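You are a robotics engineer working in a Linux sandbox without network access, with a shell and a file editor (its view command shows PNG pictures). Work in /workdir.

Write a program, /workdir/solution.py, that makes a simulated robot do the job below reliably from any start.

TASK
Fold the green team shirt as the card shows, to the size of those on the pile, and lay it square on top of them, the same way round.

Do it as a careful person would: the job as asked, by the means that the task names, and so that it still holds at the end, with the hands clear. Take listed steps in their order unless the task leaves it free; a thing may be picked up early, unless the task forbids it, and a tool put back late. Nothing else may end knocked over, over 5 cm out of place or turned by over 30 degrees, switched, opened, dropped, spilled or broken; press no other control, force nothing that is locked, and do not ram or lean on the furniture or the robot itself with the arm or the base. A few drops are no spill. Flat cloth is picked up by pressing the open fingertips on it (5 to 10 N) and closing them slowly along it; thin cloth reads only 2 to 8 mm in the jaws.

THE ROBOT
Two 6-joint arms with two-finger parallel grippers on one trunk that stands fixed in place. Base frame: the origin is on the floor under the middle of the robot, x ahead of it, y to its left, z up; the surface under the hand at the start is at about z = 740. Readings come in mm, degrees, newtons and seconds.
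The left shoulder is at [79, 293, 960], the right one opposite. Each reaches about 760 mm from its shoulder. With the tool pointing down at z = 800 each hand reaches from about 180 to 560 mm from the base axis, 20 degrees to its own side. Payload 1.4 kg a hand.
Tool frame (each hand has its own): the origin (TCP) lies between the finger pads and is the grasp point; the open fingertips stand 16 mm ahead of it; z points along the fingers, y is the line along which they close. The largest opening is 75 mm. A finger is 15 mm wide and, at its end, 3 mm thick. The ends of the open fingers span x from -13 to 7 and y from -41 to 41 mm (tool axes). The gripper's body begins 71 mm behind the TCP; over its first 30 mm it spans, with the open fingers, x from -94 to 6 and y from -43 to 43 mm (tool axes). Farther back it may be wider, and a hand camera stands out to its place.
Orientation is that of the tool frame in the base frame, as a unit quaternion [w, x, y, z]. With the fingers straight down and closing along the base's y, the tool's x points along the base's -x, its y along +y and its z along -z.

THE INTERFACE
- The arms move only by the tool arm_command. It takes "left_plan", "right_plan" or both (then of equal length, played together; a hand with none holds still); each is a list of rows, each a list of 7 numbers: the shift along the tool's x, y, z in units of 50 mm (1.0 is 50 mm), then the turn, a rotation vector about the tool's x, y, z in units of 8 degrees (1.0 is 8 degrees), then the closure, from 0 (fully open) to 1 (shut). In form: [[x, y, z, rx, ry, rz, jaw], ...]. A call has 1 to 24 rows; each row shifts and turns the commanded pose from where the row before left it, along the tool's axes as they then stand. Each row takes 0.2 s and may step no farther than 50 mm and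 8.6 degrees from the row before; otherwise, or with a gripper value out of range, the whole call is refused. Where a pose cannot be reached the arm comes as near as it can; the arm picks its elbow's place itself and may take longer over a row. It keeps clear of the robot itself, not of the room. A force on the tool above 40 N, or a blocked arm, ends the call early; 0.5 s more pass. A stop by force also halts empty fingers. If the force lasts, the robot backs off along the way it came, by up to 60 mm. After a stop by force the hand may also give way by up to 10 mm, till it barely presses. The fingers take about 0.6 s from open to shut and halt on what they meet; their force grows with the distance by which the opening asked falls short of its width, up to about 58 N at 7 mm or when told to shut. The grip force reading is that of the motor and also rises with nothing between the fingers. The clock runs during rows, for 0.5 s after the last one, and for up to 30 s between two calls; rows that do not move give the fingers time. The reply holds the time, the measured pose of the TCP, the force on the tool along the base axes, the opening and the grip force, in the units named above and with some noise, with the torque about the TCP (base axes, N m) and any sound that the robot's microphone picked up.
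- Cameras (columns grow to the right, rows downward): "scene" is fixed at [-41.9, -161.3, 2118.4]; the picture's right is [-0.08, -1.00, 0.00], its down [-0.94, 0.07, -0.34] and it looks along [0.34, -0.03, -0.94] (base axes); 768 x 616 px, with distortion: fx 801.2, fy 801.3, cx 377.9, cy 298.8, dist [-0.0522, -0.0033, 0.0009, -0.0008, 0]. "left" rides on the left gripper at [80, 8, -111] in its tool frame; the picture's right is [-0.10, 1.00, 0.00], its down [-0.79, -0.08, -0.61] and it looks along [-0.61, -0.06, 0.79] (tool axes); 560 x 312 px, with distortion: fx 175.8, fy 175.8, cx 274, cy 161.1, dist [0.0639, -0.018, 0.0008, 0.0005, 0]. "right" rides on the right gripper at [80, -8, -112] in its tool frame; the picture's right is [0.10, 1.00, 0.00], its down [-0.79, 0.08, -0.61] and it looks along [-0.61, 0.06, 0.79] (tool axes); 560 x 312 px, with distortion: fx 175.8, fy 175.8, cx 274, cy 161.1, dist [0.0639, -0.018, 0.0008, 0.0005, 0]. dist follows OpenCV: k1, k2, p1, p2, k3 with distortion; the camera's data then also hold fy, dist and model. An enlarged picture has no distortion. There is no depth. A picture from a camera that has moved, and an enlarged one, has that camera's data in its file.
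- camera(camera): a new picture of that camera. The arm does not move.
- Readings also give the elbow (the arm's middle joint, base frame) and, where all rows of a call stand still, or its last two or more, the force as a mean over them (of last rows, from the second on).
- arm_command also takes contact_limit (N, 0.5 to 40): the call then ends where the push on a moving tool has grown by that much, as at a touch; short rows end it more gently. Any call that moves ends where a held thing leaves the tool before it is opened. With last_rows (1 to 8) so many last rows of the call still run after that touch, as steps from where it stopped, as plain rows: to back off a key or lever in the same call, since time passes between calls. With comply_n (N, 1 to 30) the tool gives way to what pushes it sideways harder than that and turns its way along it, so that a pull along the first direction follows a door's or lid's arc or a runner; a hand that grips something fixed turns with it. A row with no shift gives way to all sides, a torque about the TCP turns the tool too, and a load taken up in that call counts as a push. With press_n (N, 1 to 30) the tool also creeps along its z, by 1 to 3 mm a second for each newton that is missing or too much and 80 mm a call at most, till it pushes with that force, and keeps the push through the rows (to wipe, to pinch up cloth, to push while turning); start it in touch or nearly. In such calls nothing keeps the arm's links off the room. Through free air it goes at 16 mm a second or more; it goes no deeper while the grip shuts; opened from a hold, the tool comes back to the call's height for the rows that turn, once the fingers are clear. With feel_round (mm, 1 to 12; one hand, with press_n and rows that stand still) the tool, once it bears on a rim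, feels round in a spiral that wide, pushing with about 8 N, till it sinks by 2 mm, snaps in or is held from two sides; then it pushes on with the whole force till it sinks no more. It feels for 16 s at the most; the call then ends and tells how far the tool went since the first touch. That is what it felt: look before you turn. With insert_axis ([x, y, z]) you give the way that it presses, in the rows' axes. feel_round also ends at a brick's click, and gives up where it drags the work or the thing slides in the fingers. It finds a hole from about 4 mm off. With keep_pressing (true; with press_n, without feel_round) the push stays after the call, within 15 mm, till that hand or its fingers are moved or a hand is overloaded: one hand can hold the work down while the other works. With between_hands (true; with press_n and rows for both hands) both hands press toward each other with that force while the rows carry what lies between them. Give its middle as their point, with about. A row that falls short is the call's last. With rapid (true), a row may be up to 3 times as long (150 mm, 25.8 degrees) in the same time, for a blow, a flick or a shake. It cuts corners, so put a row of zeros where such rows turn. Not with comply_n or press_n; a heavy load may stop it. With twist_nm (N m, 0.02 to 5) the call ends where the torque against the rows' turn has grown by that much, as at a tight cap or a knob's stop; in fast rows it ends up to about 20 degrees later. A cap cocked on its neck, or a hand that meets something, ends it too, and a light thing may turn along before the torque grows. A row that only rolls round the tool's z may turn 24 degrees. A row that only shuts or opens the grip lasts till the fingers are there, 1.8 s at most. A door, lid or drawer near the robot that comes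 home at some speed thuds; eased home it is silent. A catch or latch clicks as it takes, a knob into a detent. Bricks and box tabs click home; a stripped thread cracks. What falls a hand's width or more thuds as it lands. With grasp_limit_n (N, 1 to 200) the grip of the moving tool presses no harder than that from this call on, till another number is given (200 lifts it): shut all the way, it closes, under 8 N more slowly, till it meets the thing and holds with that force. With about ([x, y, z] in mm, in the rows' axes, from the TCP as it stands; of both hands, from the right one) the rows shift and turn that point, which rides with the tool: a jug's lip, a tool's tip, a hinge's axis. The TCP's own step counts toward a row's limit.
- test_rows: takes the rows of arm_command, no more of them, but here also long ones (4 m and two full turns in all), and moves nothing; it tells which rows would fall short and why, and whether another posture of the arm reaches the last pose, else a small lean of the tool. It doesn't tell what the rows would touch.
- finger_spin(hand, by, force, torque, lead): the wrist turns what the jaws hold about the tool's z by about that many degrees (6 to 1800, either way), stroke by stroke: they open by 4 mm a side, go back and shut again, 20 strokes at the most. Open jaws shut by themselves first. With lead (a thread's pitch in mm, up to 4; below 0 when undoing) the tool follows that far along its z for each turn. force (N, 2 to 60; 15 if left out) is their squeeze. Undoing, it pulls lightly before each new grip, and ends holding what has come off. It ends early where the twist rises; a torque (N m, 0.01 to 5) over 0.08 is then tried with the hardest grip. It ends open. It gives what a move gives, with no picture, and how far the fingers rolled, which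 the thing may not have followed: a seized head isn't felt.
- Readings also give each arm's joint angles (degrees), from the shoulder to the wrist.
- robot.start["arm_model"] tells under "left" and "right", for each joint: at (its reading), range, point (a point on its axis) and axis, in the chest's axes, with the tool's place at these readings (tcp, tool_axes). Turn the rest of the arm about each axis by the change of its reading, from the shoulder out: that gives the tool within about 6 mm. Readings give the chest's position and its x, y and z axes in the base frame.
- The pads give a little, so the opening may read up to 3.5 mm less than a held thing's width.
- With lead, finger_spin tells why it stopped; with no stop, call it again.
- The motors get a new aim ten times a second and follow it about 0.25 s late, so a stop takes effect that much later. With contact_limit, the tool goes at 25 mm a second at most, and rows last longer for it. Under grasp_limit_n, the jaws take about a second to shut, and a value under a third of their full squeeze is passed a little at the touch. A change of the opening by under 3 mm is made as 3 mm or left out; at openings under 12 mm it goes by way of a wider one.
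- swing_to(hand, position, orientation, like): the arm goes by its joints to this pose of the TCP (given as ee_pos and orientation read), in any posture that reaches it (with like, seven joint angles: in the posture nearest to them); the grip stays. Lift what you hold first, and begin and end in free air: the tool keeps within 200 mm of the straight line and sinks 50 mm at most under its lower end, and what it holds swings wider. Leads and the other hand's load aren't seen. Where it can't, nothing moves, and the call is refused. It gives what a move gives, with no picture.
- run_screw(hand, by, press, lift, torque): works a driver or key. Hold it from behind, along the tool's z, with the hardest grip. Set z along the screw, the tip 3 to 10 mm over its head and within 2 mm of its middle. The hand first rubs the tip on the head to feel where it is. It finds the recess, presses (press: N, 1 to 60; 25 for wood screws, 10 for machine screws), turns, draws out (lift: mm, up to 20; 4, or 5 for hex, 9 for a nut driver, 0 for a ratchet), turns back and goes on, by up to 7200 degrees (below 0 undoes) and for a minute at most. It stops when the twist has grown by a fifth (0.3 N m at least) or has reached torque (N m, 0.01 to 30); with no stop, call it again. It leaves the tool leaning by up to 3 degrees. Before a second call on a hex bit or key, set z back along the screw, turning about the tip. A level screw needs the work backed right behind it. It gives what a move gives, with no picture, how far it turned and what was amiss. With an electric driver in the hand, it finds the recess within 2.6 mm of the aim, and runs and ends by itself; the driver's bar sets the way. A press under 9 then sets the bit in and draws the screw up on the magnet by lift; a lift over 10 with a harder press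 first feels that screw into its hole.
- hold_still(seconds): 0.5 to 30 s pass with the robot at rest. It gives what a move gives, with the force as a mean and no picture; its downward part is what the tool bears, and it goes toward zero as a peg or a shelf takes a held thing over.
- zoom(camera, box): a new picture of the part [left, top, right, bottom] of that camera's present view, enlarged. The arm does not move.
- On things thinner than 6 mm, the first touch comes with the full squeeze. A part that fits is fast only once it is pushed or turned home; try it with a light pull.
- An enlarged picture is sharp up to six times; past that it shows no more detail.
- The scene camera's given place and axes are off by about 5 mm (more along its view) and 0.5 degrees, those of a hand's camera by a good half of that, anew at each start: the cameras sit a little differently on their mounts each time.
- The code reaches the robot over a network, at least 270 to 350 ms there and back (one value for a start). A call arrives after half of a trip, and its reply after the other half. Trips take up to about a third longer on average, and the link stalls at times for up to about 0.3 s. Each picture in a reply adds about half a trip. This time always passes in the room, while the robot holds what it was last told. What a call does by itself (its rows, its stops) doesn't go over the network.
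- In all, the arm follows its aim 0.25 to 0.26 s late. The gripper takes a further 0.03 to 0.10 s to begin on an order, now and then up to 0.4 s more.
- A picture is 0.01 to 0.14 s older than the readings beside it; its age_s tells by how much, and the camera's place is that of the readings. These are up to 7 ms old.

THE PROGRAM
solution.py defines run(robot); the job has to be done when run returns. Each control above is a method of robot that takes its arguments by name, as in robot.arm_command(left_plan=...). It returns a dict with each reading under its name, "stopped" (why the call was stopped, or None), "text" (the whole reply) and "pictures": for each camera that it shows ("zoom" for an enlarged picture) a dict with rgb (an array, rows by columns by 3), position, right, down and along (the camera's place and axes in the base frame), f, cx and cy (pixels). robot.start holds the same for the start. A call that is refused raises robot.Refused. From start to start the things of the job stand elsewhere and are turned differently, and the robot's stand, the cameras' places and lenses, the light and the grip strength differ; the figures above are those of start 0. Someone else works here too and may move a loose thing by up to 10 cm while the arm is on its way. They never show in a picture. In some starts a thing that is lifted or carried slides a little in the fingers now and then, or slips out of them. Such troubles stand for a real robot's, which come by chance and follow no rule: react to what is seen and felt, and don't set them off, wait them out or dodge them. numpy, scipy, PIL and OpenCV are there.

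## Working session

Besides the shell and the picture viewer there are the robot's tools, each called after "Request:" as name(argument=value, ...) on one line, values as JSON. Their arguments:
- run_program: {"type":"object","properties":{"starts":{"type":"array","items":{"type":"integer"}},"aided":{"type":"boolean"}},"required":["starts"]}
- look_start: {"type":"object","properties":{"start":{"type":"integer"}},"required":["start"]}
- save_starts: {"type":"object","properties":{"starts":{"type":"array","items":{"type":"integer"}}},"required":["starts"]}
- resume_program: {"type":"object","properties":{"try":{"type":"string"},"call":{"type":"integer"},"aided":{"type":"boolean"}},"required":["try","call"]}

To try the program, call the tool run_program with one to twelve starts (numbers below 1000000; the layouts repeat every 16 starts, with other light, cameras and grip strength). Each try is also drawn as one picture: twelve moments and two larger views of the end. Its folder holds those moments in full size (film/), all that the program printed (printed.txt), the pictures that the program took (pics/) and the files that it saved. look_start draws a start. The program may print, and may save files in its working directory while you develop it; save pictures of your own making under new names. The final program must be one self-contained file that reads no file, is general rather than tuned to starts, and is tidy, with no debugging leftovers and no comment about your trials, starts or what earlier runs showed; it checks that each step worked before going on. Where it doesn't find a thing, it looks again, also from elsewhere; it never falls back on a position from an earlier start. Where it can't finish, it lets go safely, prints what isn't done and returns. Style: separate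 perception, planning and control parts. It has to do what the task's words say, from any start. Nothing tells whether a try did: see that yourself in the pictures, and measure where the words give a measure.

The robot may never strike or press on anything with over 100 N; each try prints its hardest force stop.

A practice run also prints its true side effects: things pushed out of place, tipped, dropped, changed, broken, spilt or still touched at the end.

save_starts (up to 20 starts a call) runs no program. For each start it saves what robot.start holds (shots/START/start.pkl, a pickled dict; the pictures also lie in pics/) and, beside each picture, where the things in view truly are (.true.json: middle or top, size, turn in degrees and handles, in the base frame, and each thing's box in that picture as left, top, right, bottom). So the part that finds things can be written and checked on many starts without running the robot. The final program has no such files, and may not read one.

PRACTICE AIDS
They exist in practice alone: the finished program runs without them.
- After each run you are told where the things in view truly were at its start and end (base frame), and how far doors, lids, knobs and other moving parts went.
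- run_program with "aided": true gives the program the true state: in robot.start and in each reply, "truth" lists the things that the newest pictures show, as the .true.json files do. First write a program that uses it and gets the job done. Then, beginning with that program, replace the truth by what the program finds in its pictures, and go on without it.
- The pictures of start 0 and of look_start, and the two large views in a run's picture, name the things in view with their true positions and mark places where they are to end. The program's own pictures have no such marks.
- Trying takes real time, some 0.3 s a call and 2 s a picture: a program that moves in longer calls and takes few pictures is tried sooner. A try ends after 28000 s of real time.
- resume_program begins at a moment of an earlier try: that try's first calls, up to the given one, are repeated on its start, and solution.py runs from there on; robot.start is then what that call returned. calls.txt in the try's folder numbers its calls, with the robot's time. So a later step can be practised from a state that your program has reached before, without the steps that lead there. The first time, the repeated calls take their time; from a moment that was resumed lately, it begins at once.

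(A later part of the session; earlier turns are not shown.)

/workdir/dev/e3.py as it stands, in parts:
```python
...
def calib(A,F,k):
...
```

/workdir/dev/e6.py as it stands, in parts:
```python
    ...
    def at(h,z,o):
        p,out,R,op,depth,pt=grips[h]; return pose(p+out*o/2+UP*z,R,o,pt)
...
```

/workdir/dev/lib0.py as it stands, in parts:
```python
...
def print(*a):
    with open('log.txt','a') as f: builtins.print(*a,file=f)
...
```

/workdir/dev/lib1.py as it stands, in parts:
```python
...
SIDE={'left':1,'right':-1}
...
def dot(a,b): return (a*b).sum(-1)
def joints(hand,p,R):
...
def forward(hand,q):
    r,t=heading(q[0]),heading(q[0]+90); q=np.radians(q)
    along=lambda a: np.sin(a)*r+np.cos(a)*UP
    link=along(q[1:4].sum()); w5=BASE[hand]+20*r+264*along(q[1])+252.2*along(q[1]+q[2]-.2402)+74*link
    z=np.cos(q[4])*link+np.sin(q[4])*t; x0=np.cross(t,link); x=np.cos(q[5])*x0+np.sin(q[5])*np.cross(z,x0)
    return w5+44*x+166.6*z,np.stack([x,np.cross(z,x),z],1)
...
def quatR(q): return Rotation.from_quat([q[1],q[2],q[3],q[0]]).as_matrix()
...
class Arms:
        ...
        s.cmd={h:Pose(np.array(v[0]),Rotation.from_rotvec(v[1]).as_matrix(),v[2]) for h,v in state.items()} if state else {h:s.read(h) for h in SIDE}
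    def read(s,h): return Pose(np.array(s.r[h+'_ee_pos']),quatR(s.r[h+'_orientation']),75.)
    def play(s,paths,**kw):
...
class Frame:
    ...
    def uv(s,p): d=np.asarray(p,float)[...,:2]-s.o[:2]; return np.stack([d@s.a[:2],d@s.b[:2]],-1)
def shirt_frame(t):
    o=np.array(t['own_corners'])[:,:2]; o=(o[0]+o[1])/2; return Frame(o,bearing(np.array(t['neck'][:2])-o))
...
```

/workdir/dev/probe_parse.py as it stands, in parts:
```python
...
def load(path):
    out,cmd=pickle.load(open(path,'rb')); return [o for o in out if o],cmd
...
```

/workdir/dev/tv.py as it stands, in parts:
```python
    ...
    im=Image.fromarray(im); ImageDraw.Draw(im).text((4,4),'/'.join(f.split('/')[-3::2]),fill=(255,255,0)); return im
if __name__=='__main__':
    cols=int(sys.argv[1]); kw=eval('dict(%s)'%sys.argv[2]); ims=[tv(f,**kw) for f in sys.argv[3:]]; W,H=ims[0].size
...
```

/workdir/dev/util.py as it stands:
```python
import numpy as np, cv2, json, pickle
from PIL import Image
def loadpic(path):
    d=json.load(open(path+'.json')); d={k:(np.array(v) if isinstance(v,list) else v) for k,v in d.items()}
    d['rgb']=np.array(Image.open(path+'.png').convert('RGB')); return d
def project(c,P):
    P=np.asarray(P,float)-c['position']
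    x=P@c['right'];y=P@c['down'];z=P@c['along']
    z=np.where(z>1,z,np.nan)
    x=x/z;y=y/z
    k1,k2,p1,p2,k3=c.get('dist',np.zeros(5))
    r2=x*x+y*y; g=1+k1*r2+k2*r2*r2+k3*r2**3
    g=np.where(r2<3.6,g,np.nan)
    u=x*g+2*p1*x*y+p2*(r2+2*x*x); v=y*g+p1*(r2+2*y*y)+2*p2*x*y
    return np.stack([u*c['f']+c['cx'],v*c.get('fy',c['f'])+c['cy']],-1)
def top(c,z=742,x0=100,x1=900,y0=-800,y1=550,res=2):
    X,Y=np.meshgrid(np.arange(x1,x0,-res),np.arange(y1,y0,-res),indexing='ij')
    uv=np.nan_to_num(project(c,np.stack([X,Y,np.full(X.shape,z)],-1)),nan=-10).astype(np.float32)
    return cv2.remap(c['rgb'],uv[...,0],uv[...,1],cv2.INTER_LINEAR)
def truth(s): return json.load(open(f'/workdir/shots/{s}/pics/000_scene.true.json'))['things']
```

View /tmp/a.png

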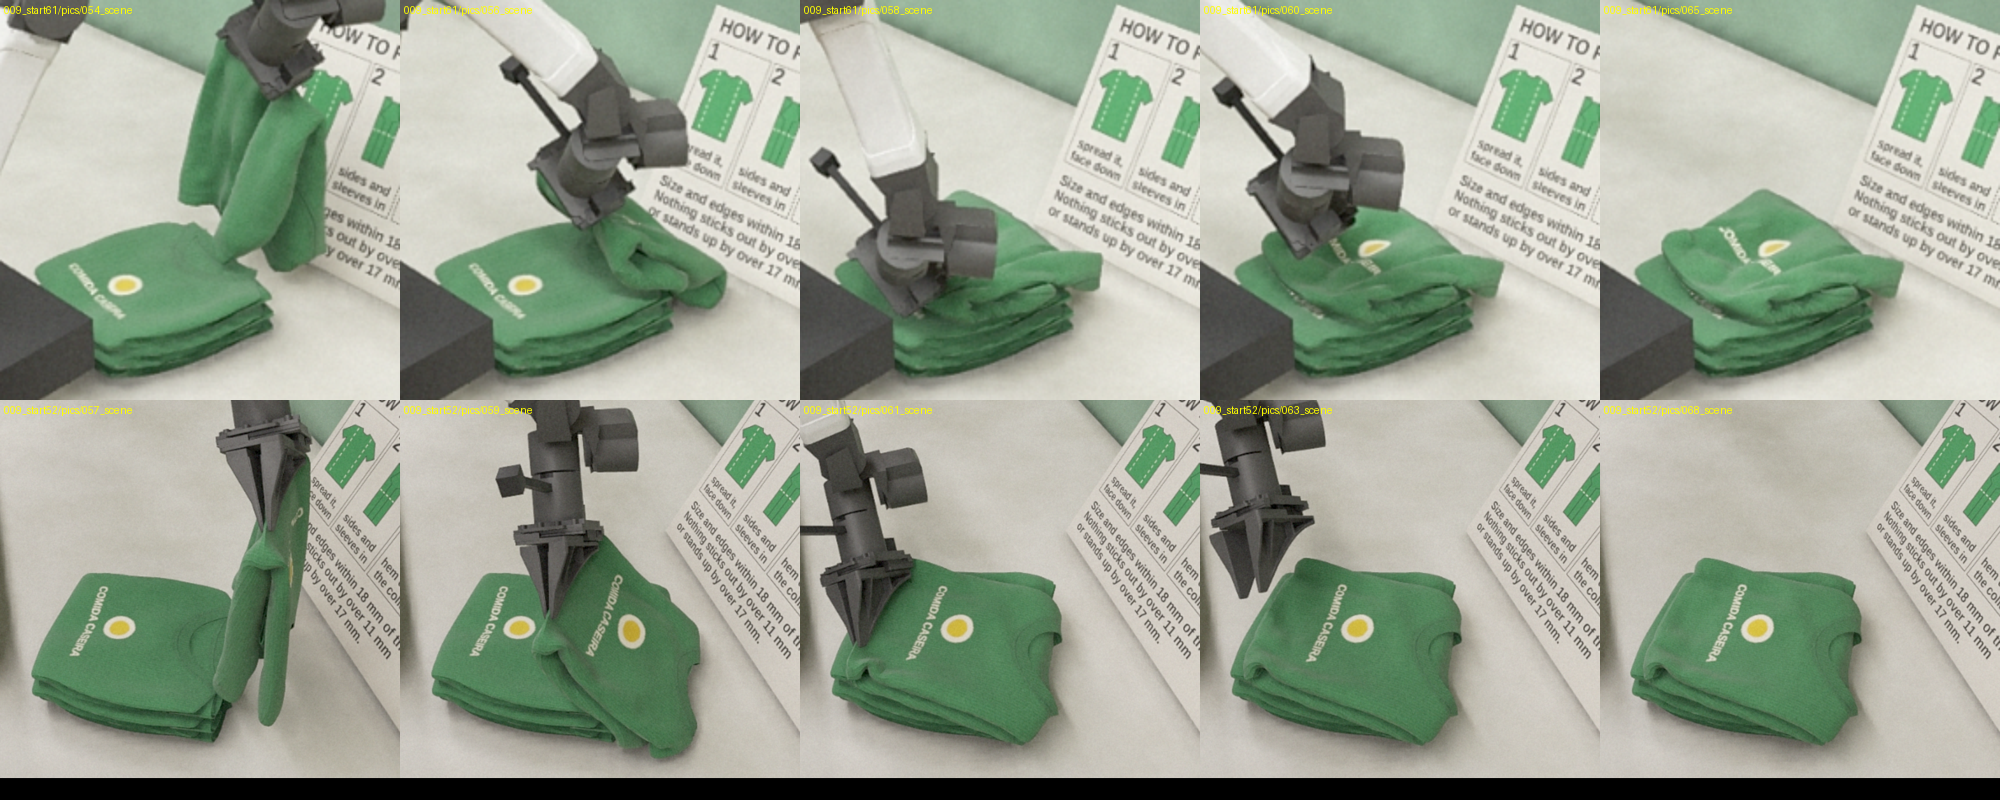

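```bash
cd /workdir/dev; cat > cal.py <<'E'
import sys,pickle,glob,numpy as np,cv2
from scipy.spatial.transform import Rotation
from scipy.optimize import least_squares
from scipy.spatial import cKDTree
from util import *
exec(open('lib1.py').read())
HALF=[(0,0),(0,182),(293,180),(283,218),(378,279),(452,160),(498,57),(486,30),(483,0)]
OUT=np.array(HALF+[(u,-v) for u,v in HALF[-2::-1]],float)
def dense(poly,step=1.):
    P=[];N=[]
    for a,b in zip(poly[:-1],poly[1:]):
        n=int(np.linalg.norm(b-a)/step)+1; P.append(a+np.outer((np.arange(n)+.5)/n,b-a)); t=(b-a)/np.linalg.norm(b-a); N.append(np.tile([-t[1],t[0]],(n,1)))
    return np.concatenate(P),np.concatenate(N)
MP,MN=dense(OUT); TREE=cKDTree(MP)
def green(rgb):
    f=cv2.GaussianBlur(rgb.astype(np.float32),(0,0),.7); return (f[...,1]-(f[...,0]+f[...,2])/2)/(f.sum(-1)+10),f
def edges(c):
    g,f=green(c['rgb']); b=f.min(-1); m=(g>.11).astype(np.uint8)
    cs,_=cv2.findContours(m,cv2.RETR_LIST,cv2.CHAIN_APPROX_NONE); P=np.concatenate([k[:,0] for k in cs if len(k)>60]).astype(np.float32)
    s=cv2.GaussianBlur(m.astype(np.float32),(0,0),1.5); at=lambda im,p: cv2.remap(im,p[None,:,0].astype(np.float32),p[None,:,1].astype(np.float32),cv2.INTER_LINEAR)[0]
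    n=-np.c_[at(cv2.Sobel(s,-1,1,0),P),at(cv2.Sobel(s,-1,0,1),P)]; n/=np.linalg.norm(n,axis=1)[:,None]+1e-9
    o,i=at(b,P+4*n),at(b,P-3*n); ok=(o>2*i+20)&(at(g,P+4*n)<.05)&(o>90)
    t=np.arange(-2,3.1,.5); prof=np.stack([at(b,P+k*n) for k in t],1); frac=np.clip((prof-i[:,None])/(o-i+1e-6)[:,None],0,1); P=P+n*(3.25-.5*frac.sum(1))[:,None]
    return P[ok],n[ok]
def rays(c,P):
    K=np.array([[c['f'],0,c['cx']],[0,c.get('fy',c['f']),c['cy']],[0,0,1]]); q=cv2.undistortPoints(P[:,None].astype(float),K,np.array(c['dist'],float))[:,0]
    return np.c_[q,np.ones(len(q))]@np.array([c['right'],c['down'],c['along']])
def fitcam(c,F,tcp,sig=(15,5)):
    P,n=edges(c); D=rays(c,P); D2=rays(c,P+n); pos=np.array(c['position'])
    def ground(x,D):
        R=Rotation.from_rotvec(np.radians(x[3:])); o=tcp+x[:3]+R.apply(pos-tcp); d=R.apply(D); t=(742-o[2])/np.minimum(d[:,2],-1e-3); return F.uv(o+d*t[:,None])
    x=np.zeros(6)
    for gate in (40,30,20,12,8,5,4,3,3):
        q=ground(x,D); w=ground(x,D2)-q; d,k=TREE.query(q); px=np.abs(dot(w,MN[k]))+.3
        ok=(d<gate*np.maximum(px,1))&(dot(w,MN[k])>.3*np.linalg.norm(w,axis=1))&(px<8)
        if ok.sum()<30: return None
        f=lambda x: np.r_[dot(ground(x,D[ok])-MP[k[ok]],MN[k[ok]])/np.hypot(px[ok],1.5)/3,x[:3]/sig[0],x[3:]/sig[1]]
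        r=least_squares(f,x,loss='soft_l1',f_scale=.5,max_nfev=6); x=r.x
    return x,np.sqrt(np.diag(np.linalg.inv(r.jac.T@r.jac))),ground(x,D),ok,np.std(r.fun[:-6])*3
if __name__=='__main__':
  np.set_printoptions(precision=1,suppress=True,linewidth=200); A=[]
  for k in (4,6,13):
    data,sc,t=pickle.load(open(f'../runs/005_start{k}/calib.pkl','rb')); F=shirt_frame(t[0]); print('start',k)
    for h,r,c in data:
        tcp=np.array(r[h+'_ee_pos']); o=fitcam(c,F,tcp)
        if o is None: print(h,tcp,'none'); continue
        R=quatR(r[h+'_orientation']); print(h[0],np.round(tcp),np.round(r[h+'_joint angles']),'d',o[0][:3],'rot',o[0][3:],'tool',R.T@o[0][3:],'sd',o[1][[0,2,3]],o[3].sum(),round(o[4],2)); A.append(o[2][o[3]])
  np.save('/tmp/pts.npy',np.concatenate(A))
E
python3 cal.py
```

```text
start 4
l [357. 190. 998.] [ 20. -15.   0. 119.  41.  79. -40.] d [-10.6   7.6  -7.4] rot [-3.   6.8  4.1] tool [ 3.9  2.1 -7.2] sd [9.  5.5 1.4] 213 0.33
l [288. 128. 953.] [ 34. -11.   0. 122.  48.  96.  57.] d [-2.8  7.3  0.3] rot [-1.3  5.7  5.1] tool [-2.7  4.3 -5.8] sd [9.4 6.3 1.4] 273 0.08
l [399. 119. 921.] [20. 24.  0. 90. 58. 82. 48.] d [3.2 4.1 4.3] rot [-0.6  6.1  6. ] tool [-2.3  4.4 -7. ] sd [4.1 1.4 0.3] 471 0.42
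l [399. 164. 986.] [ 34.  18.   0.  85.  68. 106. -47.] d [-10.1  16.   -6.5] rot [-1.6  3.2  5.6] tool [ 4.   0.6 -5.3] sd [3.3 1.5 0.4] 521 0.52
l [393. 159. 917.] [ 28.  16.   0. 101.  48. 104.  10.] d [-1.6 10.  -8.7] rot [-2.9  3.7  5.6] tool [ 2.   3.9 -5.9] sd [2.6 2.4 0.5] 400 0.26
l [288.  86. 901.] [ 46.  34.   0.  83.  78. 103.  27.] d [-0.8  7.7  5.6] rot [2.4 2.6 6.5] tool [-0.5  5.2 -5.3] sd [2.4 1.8 0.7] 433 0.17
l [545. 118. 961.] [ 18.  40.   0.  56.  56.  75. -30.] d [-16.5   3.4   0.5] rot [-0.7  6.8  5.8] tool [ 2.1  3.9 -7.8] sd [9.1 5.  1.1] 447 0.36
l [527.  88. 901.] [25. 35.  0. 80. 32. 96. 13.] d [-17.5  -6.6  -9.8] rot [-1.   3.6  7.2] tool [-2.6  3.1 -7. ] sd [4.7 1.8 0.6] 478 0.34
l [264.  63. 977.] [ 35.   1.   0. 107.  60.  76.  62.] d [-1.   9.7  4.8] rot [1.  6.6 6.1] tool [-3.   3.4 -7.8] sd [2.  2.6 1.1] 371 0.26
l [494. 178. 885.] [ 26.  55.   0.  50.  79. 107. -50.] d [-7.4 11.9 -4.2] rot [-1.6  2.1  6.1] tool [ 4.  -0.2 -5.3] sd [1.7 1.1 0.3] 658 0.6
l [399. 174. 858.] [18. 33.  0. 90. 57. 90. 26.] d [2.7 5.5 1.5] rot [-1.2  4.5  6.7] tool [ 0.5  4.6 -6.7] sd [4.9 8.6 1.7] 243 0.43
l [331. 144. 930.] [18. 27.  0. 88. 76. 73. 25.] d [ 3.8  3.9 11.4] rot [1.3 6.  6.8] tool [-0.   4.4 -8. ] sd [2.1 3.2 0.7] 457 0.31
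l [260.  56. 918.] [ 50.   6.   0. 112.  46.  88.  -5.] d [-6.6 18.1  1. ] rot [1.6 6.2 5.6] tool [ 2.4  4.8 -6.6] sd [3.9 3.8 0.6] 261 0.14
l [301.  38. 891.] [ 56.  18.   0. 105.  48. 121.  52.] d [-0.5  2.8 -3.8] rot [1.8 3.5 5.3] tool [-3.9  4.4 -3. ] sd [5.1 2.  2.8] 243 0.07
l [511. 169. 847.] [ 21.  56.   0.  53.  66. 107.   9.] d [-3.8  5.6 -6.8] rot [-1.9  2.5  6.2] tool [ 1.6  3.8 -5.6] sd [1.9 1.8 0.3] 355 0.54
l [354. 122. 974.] [ 31.   6.   0. 100.  55.  81. -34.] d [-14.4  15.1  -3.6] rot [-0.9  5.8  6.1] tool [ 3.1  2.  -7.7] sd [3.3 1.8 0.7] 406 0.43
l [402. 150. 920.] [ 33.  10.   0. 111.  33. 113.   9.] d [ -0.9  11.1 -13.2] rot [-3.5  3.6  4.8] tool [ 1.7  3.8 -5.5] sd [2.6 3.4 0.7] 232 0.26
l [341. 225. 959.] [  5.  -7.   0. 118.  47.  72.  -2.] d [-1.5  2.8 -0.4] rot [-4.   6.8  4.2] tool [ 2.8  4.3 -7.4] sd [3.7 3.7 0.5] 312 0.26
l [542. 200. 899.] [ 10.  43.   0.  64.  60.  70. -69.] d [-14.3  10.5  -0.1] rot [-1.7  6.4  7. ] tool [ 3.2  0.1 -9.1] sd [16.8 10.7  2.7] 148 0.54
l [472. 232. 939.] [ 16.  18.   0.  96.  41. 113.  29.] d [ -4.4   2.  -16.3] rot [-4.   1.3  4.6] tool [ 0.4  3.  -5.4] sd [3.1 4.8 0.4] 352 0.45
l [388.  23. 857.] [ 39.  24.   0. 106.  25.  98.  49.] d [-6.6 10.8 -4.5] rot [-1.   5.9  4.9] tool [-2.4  4.6 -5.7] sd [19.5  0.6  2.1] 191 0.08
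l [457.  59. 983.] [ 37.  39.   0.  53.  71. 100. -20.] d [-9.6 12.1 -4.6] rot [-0.8  5.   5.6] tool [ 3.2  3.7 -5.7] sd [5.1 0.8 0.6] 501 0.37
r [452. -61. 970.] [ 31.  26.   0.  77.  53.  77. -49.] d [-0.   7.2  6.8] rot [-0.1 -2.  -2.9] tool [3.  0.3 1.8] sd [5.  1.5 0.7] 395 0.36
r [ 307. -144.  890.] [30. 24.  0. 98. 66. 90. 11.] d [2.2 6.6 0.2] rot [-0.6 -3.7 -1.5] tool [ 1.6 -3.3  1.8] sd [1.7 3.6 0.7] 435 0.15
r [ 322. -122.  891.] [ 39.   7.   0. 117.  41. 109.  39.] d [-0.4  1.7 -0.6] rot [ 0.7 -0.5 -2.8] tool [ 0.5 -0.2  2.9] sd [14.9 14.7  4. ] 139 0.05
r [357. -75. 876.] [ 39.  43.   0.  71.  78.  82. -47.] d [ 2.7  8.7 -0.9] rot [-0.3 -3.5 -1.5] tool [ 3.5 -0.4  1.6] sd [1.8 1.4 0.4] 492 0.18
r [ 355. -142.  896.] [ 15.  22.   0. 101.  57.  73.  44.] d [0.9 1.3 0.7] rot [-1.5 -2.4 -1.4] tool [-0.1 -3.   0.8] sd [3.9 5.1 0.4] 268 0.3
r [305.  21. 996.] [ 52.  26.   0.  67.  76. 102.  56.] d [ 3.1 10.6  0.6] rot [ 0.9 -3.2 -2.1] tool [-0.6 -3.2  2.2] sd [3.1 1.2 0.4] 424 0.27
r [ 446. -120.  853.] [ 26.  48.   0.  66.  68.  81. -44.] d [ 3.9  7.5 -0.8] rot [-0.  -2.4 -1.4] tool [ 2.4 -1.   1.1] sd [2.2 0.5 0.6] 530 0.46
r [386. -99. 960.] [ 31.   9.   0. 101.  44.  93.  21.] d [4.7 4.8 3.9] rot [ 0.9 -2.7 -2.6] tool [ 0.6 -3.1  2.2] sd [3.9 2.5 0.5] 334 0.41
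r [318.  78. 898.] [ 61.  38.   0.  73.  61. 119.  77.] d [-3.5  7.3  2.5] rot [ 1.8 -3.3 -1.8] tool [-1.5 -2.7  2.9] sd [5.1 3.6 1.1] 263 0.08
r [ 446. -120.  924.] [ 20.  17.   0. 101.  34.  70. -34.] d [0.5 1.4 1.9] rot [ 1.5 -2.4 -1.1] tool [ 1.7 -2.4  0.2] sd [2.6 2.6 1. ] 254 0.46
r [396. -85. 891.] [ 33.  21.   0. 100.  40.  97.  26.] d [7.6 3.7 2.3] rot [ 1.1 -2.8 -2.4] tool [ 0.1 -3.   2.5] sd [7.3 7.6 1.9] 212 0.22
r [384. -93. 868.] [ 35.  21.   0. 106.  37. 106.  43.] d [-0.1  0.6 -0.3] rot [ 0.4 -0.9 -3.1] tool [ 0.7 -0.8  3. ] sd [14.8 14.2  4.1] 131 0.05
r [296. -92. 982.] [ 50. -11.   0. 118.  40. 106.  -7.] d [-3.7  7.6  7. ] rot [ 2.2 -2.4 -2.2] tool [ 1.9 -2.5  2.4] sd [4.8 4.2 0.8] 267 0.21
r [425. -22. 862.] [27. 54.  0. 57. 69. 72. 43.] d [ 7.9  9.6 -1.6] rot [-2.1 -2.8 -1.7] tool [ 0.9 -3.6  1.1] sd [3.7 1.3 0.4] 396 0.28
r [320. -85. 857.] [ 37.  25.   0. 102.  50.  92.  28.] d [ 3.   1.1 -2.4] rot [ 0.9 -2.7 -2.1] tool [-0.4 -2.8  2.1] sd [2.8 9.8 2.4] 472 0.07
r [264.   2. 929.] [ 56.   2.   0. 117.  29.  86. -19.] d [-1.4  1.4 11.1] rot [ 1.3 -1.4 -2.1] tool [ 2.1 -1.4  1.4] sd [ 7.5 10.1  2.3] 143 0.08
r [338. -69. 871.] [ 45.  45.   0.  70.  78. 106.  20.] d [ 2.3  2.5 -8.2] rot [ 2.3 -3.1 -1.7] tool [-1.  -3.1  2.8] sd [2.2 8.8 2.7] 471 0.22
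r [326.  70. 846.] [ 54.  30.   0. 100.  22.  96.  28.] d [-0.4  2.   6.2] rot [ 1.2 -1.1 -1. ] tool [-0.2 -1.6  1. ] sd [15.   4.4  2.9] 146 0.11
r [ 407. -130.  985.] [ 31.  20.   0.  80.  64.  96. -22.] d [-1.5  8.1  4.3] rot [ 0.9 -3.1 -1.7] tool [ 2.3 -2.2  1.8] sd [2.  1.8 0.4] 510 0.34
r [389.  94. 882.] [ 53.  48.   0.  59.  55. 111.  45.] d [ 5.  10.8  0.7] rot [ 0.8 -3.1 -1.9] tool [ 0.4 -3.2  2. ] sd [3.9 2.2 0.7] 259 0.14
r [ 365. -114.  891.] [ 30.  19.   0. 101.  50.  98.  44.] d [3.8 0.8 1.5] rot [ 1.3 -3.5 -1.6] tool [-1.8 -3.1  2. ] sd [ 9.1 13.3  2.5] 202 0.09
r [480.  67. 878.] [ 38.  58.   0.  44.  54.  72. -27.] d [-2.   6.6  3.5] rot [-0.4 -2.4 -3.7] tool [ 3.9 -0.6  2. ] sd [10.7  1.6  0.8] 408 0.45
start 6
l [437.  69. 902.] [ 28.  20.   0. 102.  27.  73. -34.] d [ 0.   2.2 -5.4] rot [3.9 1.6 4.2] tool [-2.4  4.5 -3.1] sd [7.2 0.7 0.6] 430 0.35
l [277. 216. 971.] [  4.   7.   0. 105.  78.  73.  28.] d [ 0.  -1.8  2.4] rot [4.5 2.3 1. ] tool [-4.5 -0.1 -2.5] sd [1.6 2.8 0.5] 583 0.42
l [403. 122. 978.] [ 29.  23.   0.  76.  70. 102.  36.] d [ 6.   4.2 -2.2] rot [3.8 0.9 2.4] tool [-4.4  0.5 -1.2] sd [2.4 1.4 0.3] 558 0.48
l [326. 104. 994.] [ 33.   6.   0.  94.  67.  71. -60.] d [ 5.2  4.9 -1.3] rot [4.6 1.1 2.5] tool [ 0.4  4.5 -2.8] sd [4.7 3.2 0.5] 453 0.43
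l [368. 190. 971.] [ 18.  -9.   0. 118.  40.  96.  41.] d [  3.1   8.  -19.5] rot [1.7 0.3 1.9] tool [-2.3 -0.8 -0.7] sd [3.4 6.1 0.4] 381 0.29
l [318. 242. 994.] [  4. -21.   0. 122.  48.  73.  -9.] d [  9.    2.1 -12.9] rot [1.2 3.  2.7] tool [-1.8  2.7 -2.7] sd [6.8 6.7 0.9] 334 0.25
l [289. 187. 970.] [ 16. -18.   0. 124.  51.  66. -39.] d [ 0.8  4.6 -7.4] rot [2.9 2.1 2.5] tool [-1.   3.4 -2.5] sd [2.1 2.8 0.4] 405 0.42
l [309.  63. 864.] [38. 33.  0. 90. 65. 91. 54.] d [ 9.3  8.1 -0.9] rot [ 4.4 -0.   1.7] tool [-4.1 -1.  -2.1] sd [0.8 0.6 0.3] 629 0.42
l [300. 138. 872.] [ 35.  21.   0. 105.  64. 105.  67.] d [7.7 5.9 5.3] rot [3.1 0.3 1. ] tool [-3.  -1.1 -0.8] sd [3.4 7.8 0.9] 233 0.14
l [500.  87. 887.] [ 23.  34.   0.  83.  40.  68. -63.] d [ 7.1  1.8 -6.3] rot [3.6 2.7 2.6] tool [ 1.3  4.1 -2.9] sd [6.3 1.5 0.5] 346 0.48
l [540.  78. 902.] [ 30.  47.   0.  59.  48. 108.   5.] d [-3.5 -5.4 -6.9] rot [ 3.8 -1.   4. ] tool [-5.3  1.1 -1.5] sd [2.9 1.  0.4] 441 0.44
l [338.  56. 869.] [ 42.  10.   0. 123.  20. 101.  46.] d [ 0.3  3.8 -5.1] rot [4.4 0.8 2.7] tool [-5.2 -0.2 -0.5] sd [15.   1.   3.2] 283 0.1
l [318.  98. 896.] [ 47.  30.   0.  90.  69. 100. -33.] d [8.7 5.1 2.2] rot [ 3.3 -1.5  0.8] tool [-1.8  3.1 -1. ] sd [1.3 1.1 0.2] 714 0.56
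l [504. 123. 980.] [16. 44.  0. 45. 74. 74.  1.] d [ 4.3  0.2 -9.2] rot [3.3 2.5 2.5] tool [-3.2  2.7 -2.5] sd [2.3 1.5 0.4] 520 0.56
l [362.  89. 967.] [ 42.  28.   0.  73.  78. 114.  35.] d [11.8  4.2  1.2] rot [ 3.8 -0.3  1.9] tool [-4.2  0.6 -0.7] sd [2.6 1.  0.3] 482 0.34
l [394.  62. 929.] [ 42.  20.   0.  95.  43. 101. -20.] d [ 2.1  6.2 -2.4] rot [3.1 0.1 3. ] tool [-2.2  3.4 -1.4] sd [3.4 1.3 0.4] 542 0.39
l [544. 120. 889.] [18. 37.  0. 80. 32. 91. 32.] d [  1.6   8.3 -15. ] rot [1.6 0.2 1.8] tool [-2.2 -0.6 -0.8] sd [2.2 2.2 0.4] 540 0.44
l [567. 202. 880.] [10. 50.  0. 56. 54. 86. -8.] d [ 0.6 -1.7 -8.9] rot [2.4 1.5 2.8] tool [-2.7  2.2 -2.1] sd [1.8 2.  0.3] 384 0.64
l [439. 145. 984.] [ 24.  15.   0.  88.  55.  83. -57.] d [ 2.2  4.3 -3.5] rot [3.3 1.7 3. ] tool [ 0.4  4.1 -2.3] sd [3.5 1.5 0.6] 447 0.45
l [389.  26. 866.] [ 43.  26.   0. 100.  32. 107.  32.] d [13.3  6.6 -3.3] rot [3.6 0.8 2.5] tool [-4.2  1.3 -0.6] sd [2.2 0.6 0.7] 310 0.17
l [281. 230. 966.] [  7. -17.   0. 123.  56.  70. -19.] d [ 1.6  2.9 -4.2] rot [2.9 2.9 2. ] tool [-2.   3.5 -2.1] sd [2.8 4.8 0.6] 400 0.21
l [263.  94. 950.] [ 54.   7.   0. 104.  62. 102. -10.] d [ 8.   7.1 -0.5] rot [ 3.5 -1.4  1.7] tool [-2.9  2.8 -0.9] sd [1.3 2.4 0.4] 549 0.46
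r [278. -56. 896.] [ 44.   6.   0. 118.  35.  80.  -8.] d [-1.2 10.1  2. ] rot [ 2.  -3.3  0.6] tool [ 1.1 -3.4 -1.5] sd [ 4.3 14.4  2.6] 241 0.09
r [281.  83. 932.] [ 60.  36.   0.  67.  69. 104.  64.] d [-4.1  5.6  0.9] rot [ 3.  -2.4  0.6] tool [-3.2 -2.2  0.2] sd [4.7 3.4 3.4] 291 0.07
r [511. -98. 853.] [21. 41.  0. 79. 39. 92. 44.] d [4.5 1.2 0.6] rot [ 0.9 -4.5  0.3] tool [-2.6 -3.7 -0.4] sd [2.2 3.  0.4] 351 0.43
r [ 328. -117.  965.] [ 44.  20.   0.  86.  74. 102. -27.] d [-3.7 13.1 -2.7] rot [ 1.9 -3.4  1. ] tool [ 2.6 -3.  -0.2] sd [2.6 2.  0.3] 572 0.49
r [322. -23. 928.] [44. 27.  0. 82. 63. 90. 21.] d [ 0.8 10.8  0.3] rot [ 1.5 -3.1  1. ] tool [-0.3 -3.4 -1.1] sd [1.5 1.2 0.3] 468 0.37
r [ 302. -147.  918.] [ 21.   8.   0. 111.  57.  81.  42.] d [11.3  1.2 -5.7] rot [ 1.4 -3.9  0.9] tool [-2.6 -2.9 -1.6] sd [4.6 5.3 0.7] 417 0.28
r [ 324. -148.  928.] [ 29.  13.   0. 101.  67.  75. -62.] d [1.  9.5 0.8] rot [ 1.1 -3.7  0.9] tool [ 3.4 -0.9 -1.8] sd [2.  1.9 0.4] 430 0.24
r [ 374. -109.  968.] [26. 16.  0. 90. 59. 80.  7.] d [2.7 7.  1.4] rot [ 1.2 -3.8  1.1] tool [-0.2 -3.6 -1.9] sd [2.1 1.7 0.4] 460 0.41
r [278.  60. 870.] [ 56.  18.   0. 114.  15.  90.  29.] d [-2.6  3.5  4.2] rot [ 3.2 -2.4  1.4] tool [-2.5 -3.2 -1.3] sd [ 6.4 16.5  4.3] 121 0.09
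r [376. -38. 858.] [ 45.  22.   0. 108.  27.  92. -50.] d [-3.9 10.8  4.8] rot [ 2.  -2.9  0.6] tool [ 2.9 -1.9 -0.7] sd [12.1  9.3  2.5] 276 0.05
r [ 386. -108.  936.] [ 30.  13.   0. 100.  47.  97.  37.] d [ 6.9  4.4 -0.3] rot [ 1.8 -3.8  0.5] tool [-2.4 -3.5 -0.1] sd [2.9 3.4 0.6] 354 0.34
r [392. -86. 875.] [ 31.  17.   0. 112.  26.  94.  32.] d [8.9 4.1 4.9] rot [ 1.2 -3.   0.3] tool [-1.5 -2.9 -0.3] sd [5.8 5.5 1.1] 208 0.2
r [310. -11. 972.] [ 40.  14.   0.  94.  52.  62. -25.] d [3.6 9.2 9.2] rot [ 0.8 -2.8  0.6] tool [ 1.6 -1.3 -2.1] sd [7.2 6.2 1.5] 251 0.3
r [390. -55. 882.] [ 39.  20.   0. 105.  30. 100.  16.] d [5.5 7.5 3.6] rot [ 2.  -3.3  0.7] tool [-0.9 -3.8 -0.2] sd [5.1 3.  0.6] 311 0.17
r [358.  16. 930.] [38. 42.  0. 60. 78. 82. 67.] d [ 0.  10.3 -1.7] rot [ 0.5 -3.6  0.4] tool [-2.1 -2.9 -0.8] sd [1.5 0.8 0.5] 473 0.26
r [551. -53. 893.] [ 24.  56.   0.  43.  63.  68. -67.] d [-3.2 11.6  4.6] rot [ 0.3 -3.7  0.2] tool [ 3.2 -0.1 -1.8] sd [6.8 3.2 0.7] 239 0.36
r [470.  75. 926.] [40. 47.  0. 54. 48. 90. 33.] d [-5.1 17.6 -2.4] rot [-0.1 -5.2 -1.2] tool [ 0.8 -5.2 -0.7] sd [4.6 3.4 0.6] 431 0.38
r [478. -57. 926.] [ 32.  45.   0.  54.  68. 106.  49.] d [ 1.2  6.7 -1.4] rot [ 1.  -4.   0.9] tool [-2.4 -3.5 -0. ] sd [1.6 1.6 0.3] 573 0.51
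r [ 371. -100.  898.] [ 42.  24.   0.  96.  54. 100. -44.] d [-1.5 12.4  1.8] rot [ 1.5 -3.   0.9] tool [ 2.9 -1.9 -0.3] sd [1.7 1.  0.2] 589 0.45
r [ 421. -144.  872.] [14. 32.  0. 90. 52. 77. 36.] d [ 8.1  1.4 -8.2] rot [ 1.4 -4.6  0.3] tool [-2.9 -3.6 -1.3] sd [3.3 4.1 0.6] 299 0.4
r [409.   1. 906.] [ 40.  50.   0.  49.  78. 100.  50.] d [ 4.1  8.7 -1.4] rot [ 1.3 -3.   0.7] tool [-1.9 -2.7 -0.2] sd [1.6 0.7 0.3] 527 0.41
r [280. -77. 866.] [ 56.  12.   0. 120.  35. 105. -22.] d [-4.  13.   4.5] rot [ 1.7 -2.4  0.9] tool [ 1.8 -2.5 -0.4] sd [4.  6.2 0.9] 437 0.08
start 13
l [279.  84. 968.] [ 40.  16.   0.  89.  75.  73. -32.] d [ -3.  -12.3   2.7] rot [-1.5  0.3  0.6] tool [ 0.7 -1.5 -0.4] sd [3.4 4.9 0.7] 356 0.26
l [529. 125. 885.] [ 25.  38.   0.  78.  38. 113.  37.] d [-3.1  4.6 -9.7] rot [-3.  -1.8 -1.7] tool [ 3.8 -0.9 -0.5] sd [3.  2.1 0.4] 506 0.42
l [491. 256. 850.] [  1.  23.   0. 113.  10.  78.   6.] d [ 3.5 -3.  -2.1] rot [-2.3 -2.4  0.1] tool [ 2.1 -2.4 -0.9] sd [3.5 3.  0.5] 161 0.26
l [503. 118. 868.] [ 22.  36.   0.  83.  40.  78. -54.] d [ 2.9  1.6 -0.1] rot [-2.8 -0.1  0.1] tool [ 0.3 -2.7 -0.7] sd [4.2 1.1 0.4] 409 0.48
l [425. 229. 984.] [ 4. 28.  0. 70. 79. 82. 27.] d [ 5.5 -3.2 -0.1] rot [-2.7 -0.7  0.5] tool [ 2.8  0.3 -0.5] sd [3.1 2.9 0.4] 475 0.51
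l [429. 164. 872.] [11. 31.  0. 92. 48. 72. 16.] d [7.5 1.2 0.1] rot [-3.1 -0.7  0.7] tool [ 3.1 -0.8 -0.7] sd [2.1 2.2 0.4] 472 0.4
l [391.  86. 990.] [ 38.   6.   0. 101.  40.  98. -12.] d [-6.2 -3.3  0.8] rot [-1.9  0.3 -0.4] tool [ 1.4 -1.1 -0.7] sd [6.2 2.1 0.6] 449 0.31
l [392. 100. 894.] [ 36.  39.   0.  73.  70. 103.   8.] d [-2.3 -4.2 -5.1] rot [-2.9  0.8  0.4] tool [ 3.  -0.5 -0.5] sd [1.1 0.6 0.3] 592 0.31
l [497. 190. 915.] [13. 25.  0. 90. 38. 93. 22.] d [ 1.2 -3.8 -1.2] rot [-2.2 -0.7 -0.4] tool [ 2.2 -0.3 -0.6] sd [1.8 1.7 0.3] 515 0.59
l [389.  24. 965.] [ 47.  27.   0.  77.  58. 103. -22.] d [-1.2 -0.9 -1.5] rot [-2.1  1.6 -0.1] tool [ 2.2 -1.2 -0.8] sd [4.2 2.5 0.5] 472 0.34
l [470. 124. 891.] [ 30.  30.   0.  89.  42. 118.  40.] d [ -2.    4.6 -12.7] rot [-3.1 -1.3 -1.6] tool [ 3.6 -0.5 -0.5] sd [2.  2.7 0.3] 462 0.35
l [422.  32. 928.] [34. 34.  0. 71. 58. 89. 20.] d [ 3.2  0.4 -2.5] rot [-2.8  0.5  0.1] tool [ 2.7 -0.2 -0.8] sd [2.1 0.9 0.3] 564 0.52
l [351. -19. 892.] [ 47.  46.   0.  59.  75.  78. -50.] d [ 5.4 -0.9  0.4] rot [-2.   2.1  0.5] tool [ 1.8 -2.3 -0.5] sd [3.7 2.9 0.8] 476 0.22
l [263. 204. 861.] [ 31.  20.   0. 114.  61.  99.   3.] d [-2.9 -8.4  0.5] rot [-2.4  0.5  1.3] tool [ 2.6 -0.5 -0.8] sd [ 1.8 14.2  2.3] 345 0.09
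l [492. 111. 989.] [20. 33.  0. 62. 64. 91. 48.] d [-7.8  4.7 -9.1] rot [-3.2 -2.2 -1.5] tool [ 4.1 -0.2  0.6] sd [4.3 3.5 0.4] 436 0.38
l [351. 145. 975.] [ 34.  18.   0.  85.  74.  93. -36.] d [-4.  -4.2 -3.7] rot [-3.2  0.3  0.8] tool [ 1.3 -2.8 -1. ] sd [2.3 1.5 0.3] 669 0.59
l [307.  58. 949.] [ 51.  21.   0.  87.  74. 118.  69.] d [-1.7 -5.1 -5. ] rot [-2.1  2.1  1.4] tool [ 0.8  2.9 -1.3] sd [6.8 0.8 0.4] 406 0.28
l [361. 115. 958.] [ 35.  24.   0.  79.  76. 108.  43.] d [ 1.3 -7.3 -3. ] rot [-2.4  1.3  0.9] tool [ 2.   1.8 -1. ] sd [2.6 1.  0.3] 511 0.28
l [347. 182. 937.] [ 39.   8.   0. 111.  56. 108. -62.] d [-5.2 -4.8 -4.7] rot [-2.8  0.6  0. ] tool [ 0.2 -2.8 -0.7] sd [2.6 2.  0.3] 485 0.48
l [428.  23. 914.] [37. 50.  0. 48. 75. 94. 12.] d [-1.  -2.2 -4.3] rot [-2.8  0.8 -0.1] tool [ 2.9 -0.4 -0.3] sd [1.7 0.8 0.3] 564 0.56
l [373. 112. 930.] [22. 34.  0. 74. 76. 76. 24.] d [ 1.8 -5.5  1.3] rot [-2.6 -0.4  0.4] tool [ 2.6 -0.3  0.1] sd [1.5 1.7 0.6] 489 0.28
l [323. 246. 923.] [ 25.   8.   0. 111.  64.  98. -60.] d [-0.8 -2.8 -6.4] rot [-4.4 -0.3  0.5] tool [ 0.2 -4.4 -0.6] sd [2.6 1.7 0.4] 570 0.65
r [410.  50. 881.] [ 41.  48.   0.  60.  56.  74. -20.] d [-3.5  8.2  1.6] rot [ 2.7 -0.9 -0.7] tool [-0.2 -2.9  0.3] sd [5.9 1.6 0.5] 470 0.44
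r [270. -88. 865.] [ 41.  18.   0. 111.  51.  92.  40.] d [-5. 16.  0.] rot [ 2.7 -1.6 -0.8] tool [-2.6 -1.6  0.9] sd [0.9 2.1 0.5] 552 0.25
r [348.  -8. 968.] [38. 26.  0. 76. 66. 83. 42.] d [ 0.9 14.1  1.4] rot [ 2.8 -1.6 -0.3] tool [-2.8 -1.5  0.2] sd [2.8 1.2 0.5] 480 0.31
r [287.  55. 861.] [ 62.  55.   0.  52.  78.  97. -14.] d [-11.3  10.  -10.1] rot [ 3.5 -0.4 -1. ] tool [-0.6 -3.4  1.2] sd [2.8 6.4 0.7] 343 0.27
r [431. -35. 903.] [ 36.  25.   0.  94.  35. 102.  51.] d [1.9 9.4 0.1] rot [ 3.1 -2.3  0.5] tool [-3.6 -1.3  0.8] sd [1.7 2.1 0.3] 488 0.44
r [353. -58. 928.] [34. 17.  0. 97. 53. 90. 62.] d [ 0.3 12.   2.9] rot [ 2.6 -2.  -0.5] tool [-3.2 -0.7  0.8] sd [1.5 1.5 0.3] 517 0.52
r [409. -67. 864.] [ 35.  25.   0. 101.  36.  80. -56.] d [-2.9  5.6  2.4] rot [ 3.  -1.  -0.1] tool [ 1.2 -2.9  0.2] sd [3.5 1.8 0.5] 394 0.36
r [341. -85. 853.] [35. 45.  0. 74. 78. 97. 49.] d [ -4.7  10.7 -10.9] rot [ 2.8 -3.4 -0.2] tool [-3.6 -2.6  0.6] sd [1.7 3.4 0.3] 429 0.25
r [303. -22. 847.] [ 51.  35.   0.  89.  61. 108.  66.] d [-2.6 11.7 -5.1] rot [ 3.2 -0.9 -1. ] tool [-3.   0.3  1.8] sd [1.2 0.8 0.7] 366 0.09
r [588. -43. 857.] [ 25.  60.   0.  46.  46.  76. -40.] d [-6.5  8.2  2.1] rot [ 2.3 -2.  -1.3] tool [ 1.7 -2.6  1. ] sd [13.6  8.4  1.3] 345 0.41
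r [290.  22. 917.] [48. 39.  0. 68. 78. 86. 54.] d [-2.6 10.5 -4.2] rot [ 3.5 -1.4 -1.3] tool [-3.7 -1.   0.9] sd [1.2 0.8 0.8] 567 0.23
r [ 372. -142.  854.] [ 29.  32.   0.  92.  57. 100.  21.] d [ 4.9 12.7 -4.1] rot [ 3.  -1.4 -0.8] tool [-2.7 -1.7  1.2] sd [2.7 1.6 0.2] 482 0.5
r [336.  39. 927.] [ 45.  42.   0.  61.  71.  68. -22.] d [-7.4 11.5  0.1] rot [ 2.8 -1.2 -0.4] tool [ 0.  -3.1 -0.6] sd [5.3 4.  0.8] 353 0.29
r [269.  18. 919.] [ 65.  26.   0.  87.  69. 123.  90.] d [-5.8 12.8 -5.2] rot [ 2.9 -0.6 -0.7] tool [-2.1  0.7  2.2] sd [2.  1.6 0.5] 335 0.23
r [491.  22. 874.] [36. 54.  0. 51. 54. 97. 36.] d [ 3.3  9.2 -1. ] rot [ 3.1 -1.5 -0.1] tool [-2.9 -1.5  1.1] sd [1.2 0.6 0.2] 595 0.57
r [ 308. -144.  916.] [ 34.  22.   0.  94.  77.  79. -63.] d [-6.9  9.2 -3.4] rot [ 3.  -2.1 -1. ] tool [ 2.4 -3.   0.1] sd [1.5 1.6 0.3] 569 0.31
r [375.  13. 947.] [31. 35.  0. 73. 64. 64. 63.] d [0.2 9.9 2.9] rot [ 2.  -2.1 -1.1] tool [-3.  -0.9 -0.2] sd [1.4 0.9 0.5] 528 0.3
r [445.  -2. 910.] [ 39.  41.   0.  65.  60. 106.  60.] d [ 3.6  7.  -3.7] rot [ 3.3 -2.1  0.1] tool [-3.6 -0.7  1.3] sd [1.6 1.7 0.4] 523 0.42
r [481. -65. 889.] [ 30.  36.   0.  79.  42.  85. -30.] d [-16.8  14.7   2.6] rot [ 2.1 -2.7 -1.8] tool [ 1.9 -3.   1.5] sd [7.4 2.1 0.8] 451 0.35
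r [271. -34. 976.] [ 45.   3.   0. 104.  54.  88.  48.] d [-5.1 14.5  4.1] rot [ 2.8 -1.7 -0.5] tool [-2.8 -1.7  0.6] sd [1.  1.8 0.6] 575 0.25
r [293.  44. 854.] [46. 46.  0. 72. 66. 78. 54.] d [-0.6  7.7 -2.9] rot [ 3.7 -0.7 -1.2] tool [-3.9 -0.2  0.3] sd [1.2 0.7 0.7] 616 0.16
r [362.  74. 955.] [ 49.  29.   0.  75.  48.  77. -33.] d [-2.9 13.8  8.8] rot [1.2 0.1 0.8] tool [-0.5 -1.2 -0.5] sd [7.3 3.8 0.7] 420 0.31
```

```bash
cd /workdir/dev; cat > cal2.py <<'E'
from cal import *
np.set_printoptions(precision=1,suppress=True,linewidth=200)
def prep(h,r,c,F):
    p,R=np.array(r[h+'_ee_pos']),quatR(r[h+'_orientation']); o=fitcam(c,F,p)
    if o is None: return None
    P,n=edges(c); D=rays(c,P)@R; D2=rays(c,P+n)@R; ok=np.nonzero(o[3])[0][::3]
    return dict(q=joints(h,p,R)[0],cam=R.T@(np.array(c['position'])-p),D=D[ok],D2=D2[ok],p=p,R=R)
def truepose(h,v,x):
    q=v['q']+x[:6]; a=np.radians(v['q']); 
    t4=np.sin(a[1:4].sum()); t3=np.sin(a[1]+a[2]-.24)+.4*t4; t2=np.sin(a[1])*1.3+t3
    q=q+np.array([0,x[15]*t2,x[16]*t3,x[17]*t4,0,0])
    p,R=forward(h,q); return p+x[12:15],R
def ground(h,v,x,F,key='D'):
    p,R=truepose(h,v,x); o=p+R@(v['cam']+x[6:9]); d=v[key]@(R@Rotation.from_rotvec(np.radians(x[9:12])).as_matrix()).T
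    return F.uv(o+d*((742-o[2])/np.minimum(d[:,2],-1e-3))[:,None])
def solve(h,V,F,sig):
    x=np.zeros(18)
    for it in range(7):
        K=[]
        for v in V:
            q=ground(h,v,x,F); w=ground(h,v,x,F,'D2')-q; d,k=TREE.query(q); K.append((k,np.hypot(np.abs(dot(w,MN[k]))+.3,1.5)))
        f=lambda x: np.concatenate([dot(ground(h,v,x,F)-MP[k],MN[k])/s/3 for v,(k,s) in zip(V,K)]+[x/sig])
        r=least_squares(f,x,loss='soft_l1',f_scale=.5,max_nfev=4); x=r.x
    return x,np.std(r.fun[:-18])*3,np.median(abs(r.fun[:-18]))*3
if __name__=='__main__':
  A=[]
  for k in (4,6,13):
    data,sc,t=pickle.load(open(f'../runs/005_start{k}/calib.pkl','rb')); F=shirt_frame(t[0])
    for h in SIDE:
        V=[prep(h,r,c,F) for hh,r,c in data if hh==h]; V=[v for v in V if v]
        for name,sig in (('off',[3]*6+[3]*3+[.3]*3+[.01]*6),('sag',[3]*6+[3]*3+[.3]*3+[.01]*3+[1]*3),('all',[3]*6+[3]*3+[.3]*3+[5]*3+[1]*3)):
            x,s,m=solve(h,V,F,np.array(sig)); print(k,h[0],name,round(s,2),round(m,2),x[:6],x[6:9],x[9:12],x[12:15],x[15:])
        A+=[ground(h,v,x,F) for v in V]
  np.save('/tmp/pts.npy',np.concatenate(A))
E
time python3 cal2.py
```

```text
4 l off 1.73 1.11 [ 1.3  0.3  0.6  2.8 -1.7 -3. ] [-0.3 -0.1 -0.7] [ 0.8  0.1 -2.8] [0. 0. 0.] [ 0.  -0.1  0. ]
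4 l sag 1.52 0.84 [ 1.4  3.5  0.6  4.1 -1.8 -5.8] [ 1.8  3.2 -5.2] [ 0.3 -0.1 -0. ] [ 0.  0. -0.] [-0.6 -3.   2.1]
4 l all 0.67 0.42 [-0.1 -0.7  1.2  3.8 -2.8 -6.5] [ 2.  -3.3 -9.2] [-0.5 -0.1  0. ] [19.3 13.5 -8.6] [ 0.4 -0.9  0.6]
4 r off 1.17 0.73 [ 0.6  0.2 -0.3 -1.5 -0.9  1. ] [ 0.   0.1 -0. ] [ 0.2 -0.5  0.8] [-0.  0. -0.] [ 0. -0. -0.]
4 r sag 0.79 0.43 [ 0.6 -2.4  4.4 -4.4 -1.2  2. ] [-1.3  2.2 -6.1] [ 0.5 -0.5 -0. ] [-0.  0. -0.] [ 0.7 -1.3  0.8]
4 r all 0.65 0.38 [ 0.  -2.9  4.9 -3.9 -1.5  1.7] [-1.6 -0.8 -7.7] [ 0.1 -0.5  0. ] [-2.7  7.  -3.8] [ 0.9 -1.8  0.7]
6 l off 1.3 0.77 [-0.2  1.7 -1.7  2.2  2.9 -1.4] [-1.5 -0.4  1. ] [-0.3  0.1 -0.5] [ 0.  -0.1  0. ] [-0.2  0.1  0.7]
6 l sag 1.19 0.75 [-0.2  1.3 -2.3  3.2  2.8 -1.9] [-3.8  0.6  7.5] [-0.3  0.5 -0. ] [ 0. -0.  0.] [-0.2 -0.2  1.8]
6 l all 0.79 0.51 [-0.4 -1.9  1.3  2.6  2.7 -2. ] [-2.2 -0.4 -2.9] [-0.5  0.  -0. ] [15.4 -6.  -7.4] [ 0.6 -0.3  0.5]
6 r off 1.03 0.59 [ 0.7 -0.2  0.1 -2.3 -0.3 -0.1] [ 0.2  0.1 -0.5] [ 0.  -0.7 -0.2] [-0.  0. -0.] [ 0.1 -0.   0. ]
6 r sag 0.79 0.46 [ 0.7 -2.7  2.5 -4.5 -0.3 -0.3] [-4.3  3.5 -4.4] [ 0.4 -0.1 -0. ] [-0.  0. -0.] [ 0.8  0.4 -0.4]
6 r all 0.68 0.4 [ 0.4 -2.3  2.1 -3.3 -0.5 -0.5] [-3.5  2.6 -3.6] [ 0.3 -0.1 -0. ] [-5.5  0.8 -5.2] [ 0.7 -0.9  0.3]
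13 l off 0.93 0.6 [ 1.1  0.2 -0.3 -0.9 -3.2  0.1] [ 0.8 -0.2 -0.6] [-0.3 -0.1  0.4] [-0.  0. -0.] [ 0.2  0.1 -0. ]
13 l sag 0.88 0.58 [ 1.1 -0.6 -0.1 -1.1 -3.2 -0. ] [ 0.8 -0.5 -0.6] [-0.3 -0.2  0.6] [-0.   0.1 -0. ] [ 0.5  0.3 -0.3]
13 l all 0.75 0.48 [ 1.  -1.4 -0.4 -0.  -3.4  0.5] [ 0.8 -4.  -5.4] [-0.5 -0.2  0. ] [  0.4   2.1 -11.8] [ 0.6 -0.1 -0.5]
13 r off 1.16 0.79 [ 0.1 -0.9  0.7 -2.8  1.8  1. ] [1.4 0.7 0.3] [-0.2 -0.4 -0.5] [-0.  0. -0.] [ 0.3  0.2 -0. ]
13 r sag 0.88 0.62 [-0.1 -3.   2.7 -4.3  2.   1.9] [2.1 1.8 0.3] [ 0.2 -0.6 -1.4] [-0. -0. -0.] [ 0.8  0.5 -0.2]
13 r all 0.73 0.45 [-0.6 -2.9  2.2 -3.7  1.8  0.4] [0.2 4.3 0.5] [ 0.1 -0.5 -0. ] [-7.3  1.3 -4.4] [ 0.8 -0.1  0.1]
real	0m30.087s
user	0m47.969s
sys	0m0.451s
```

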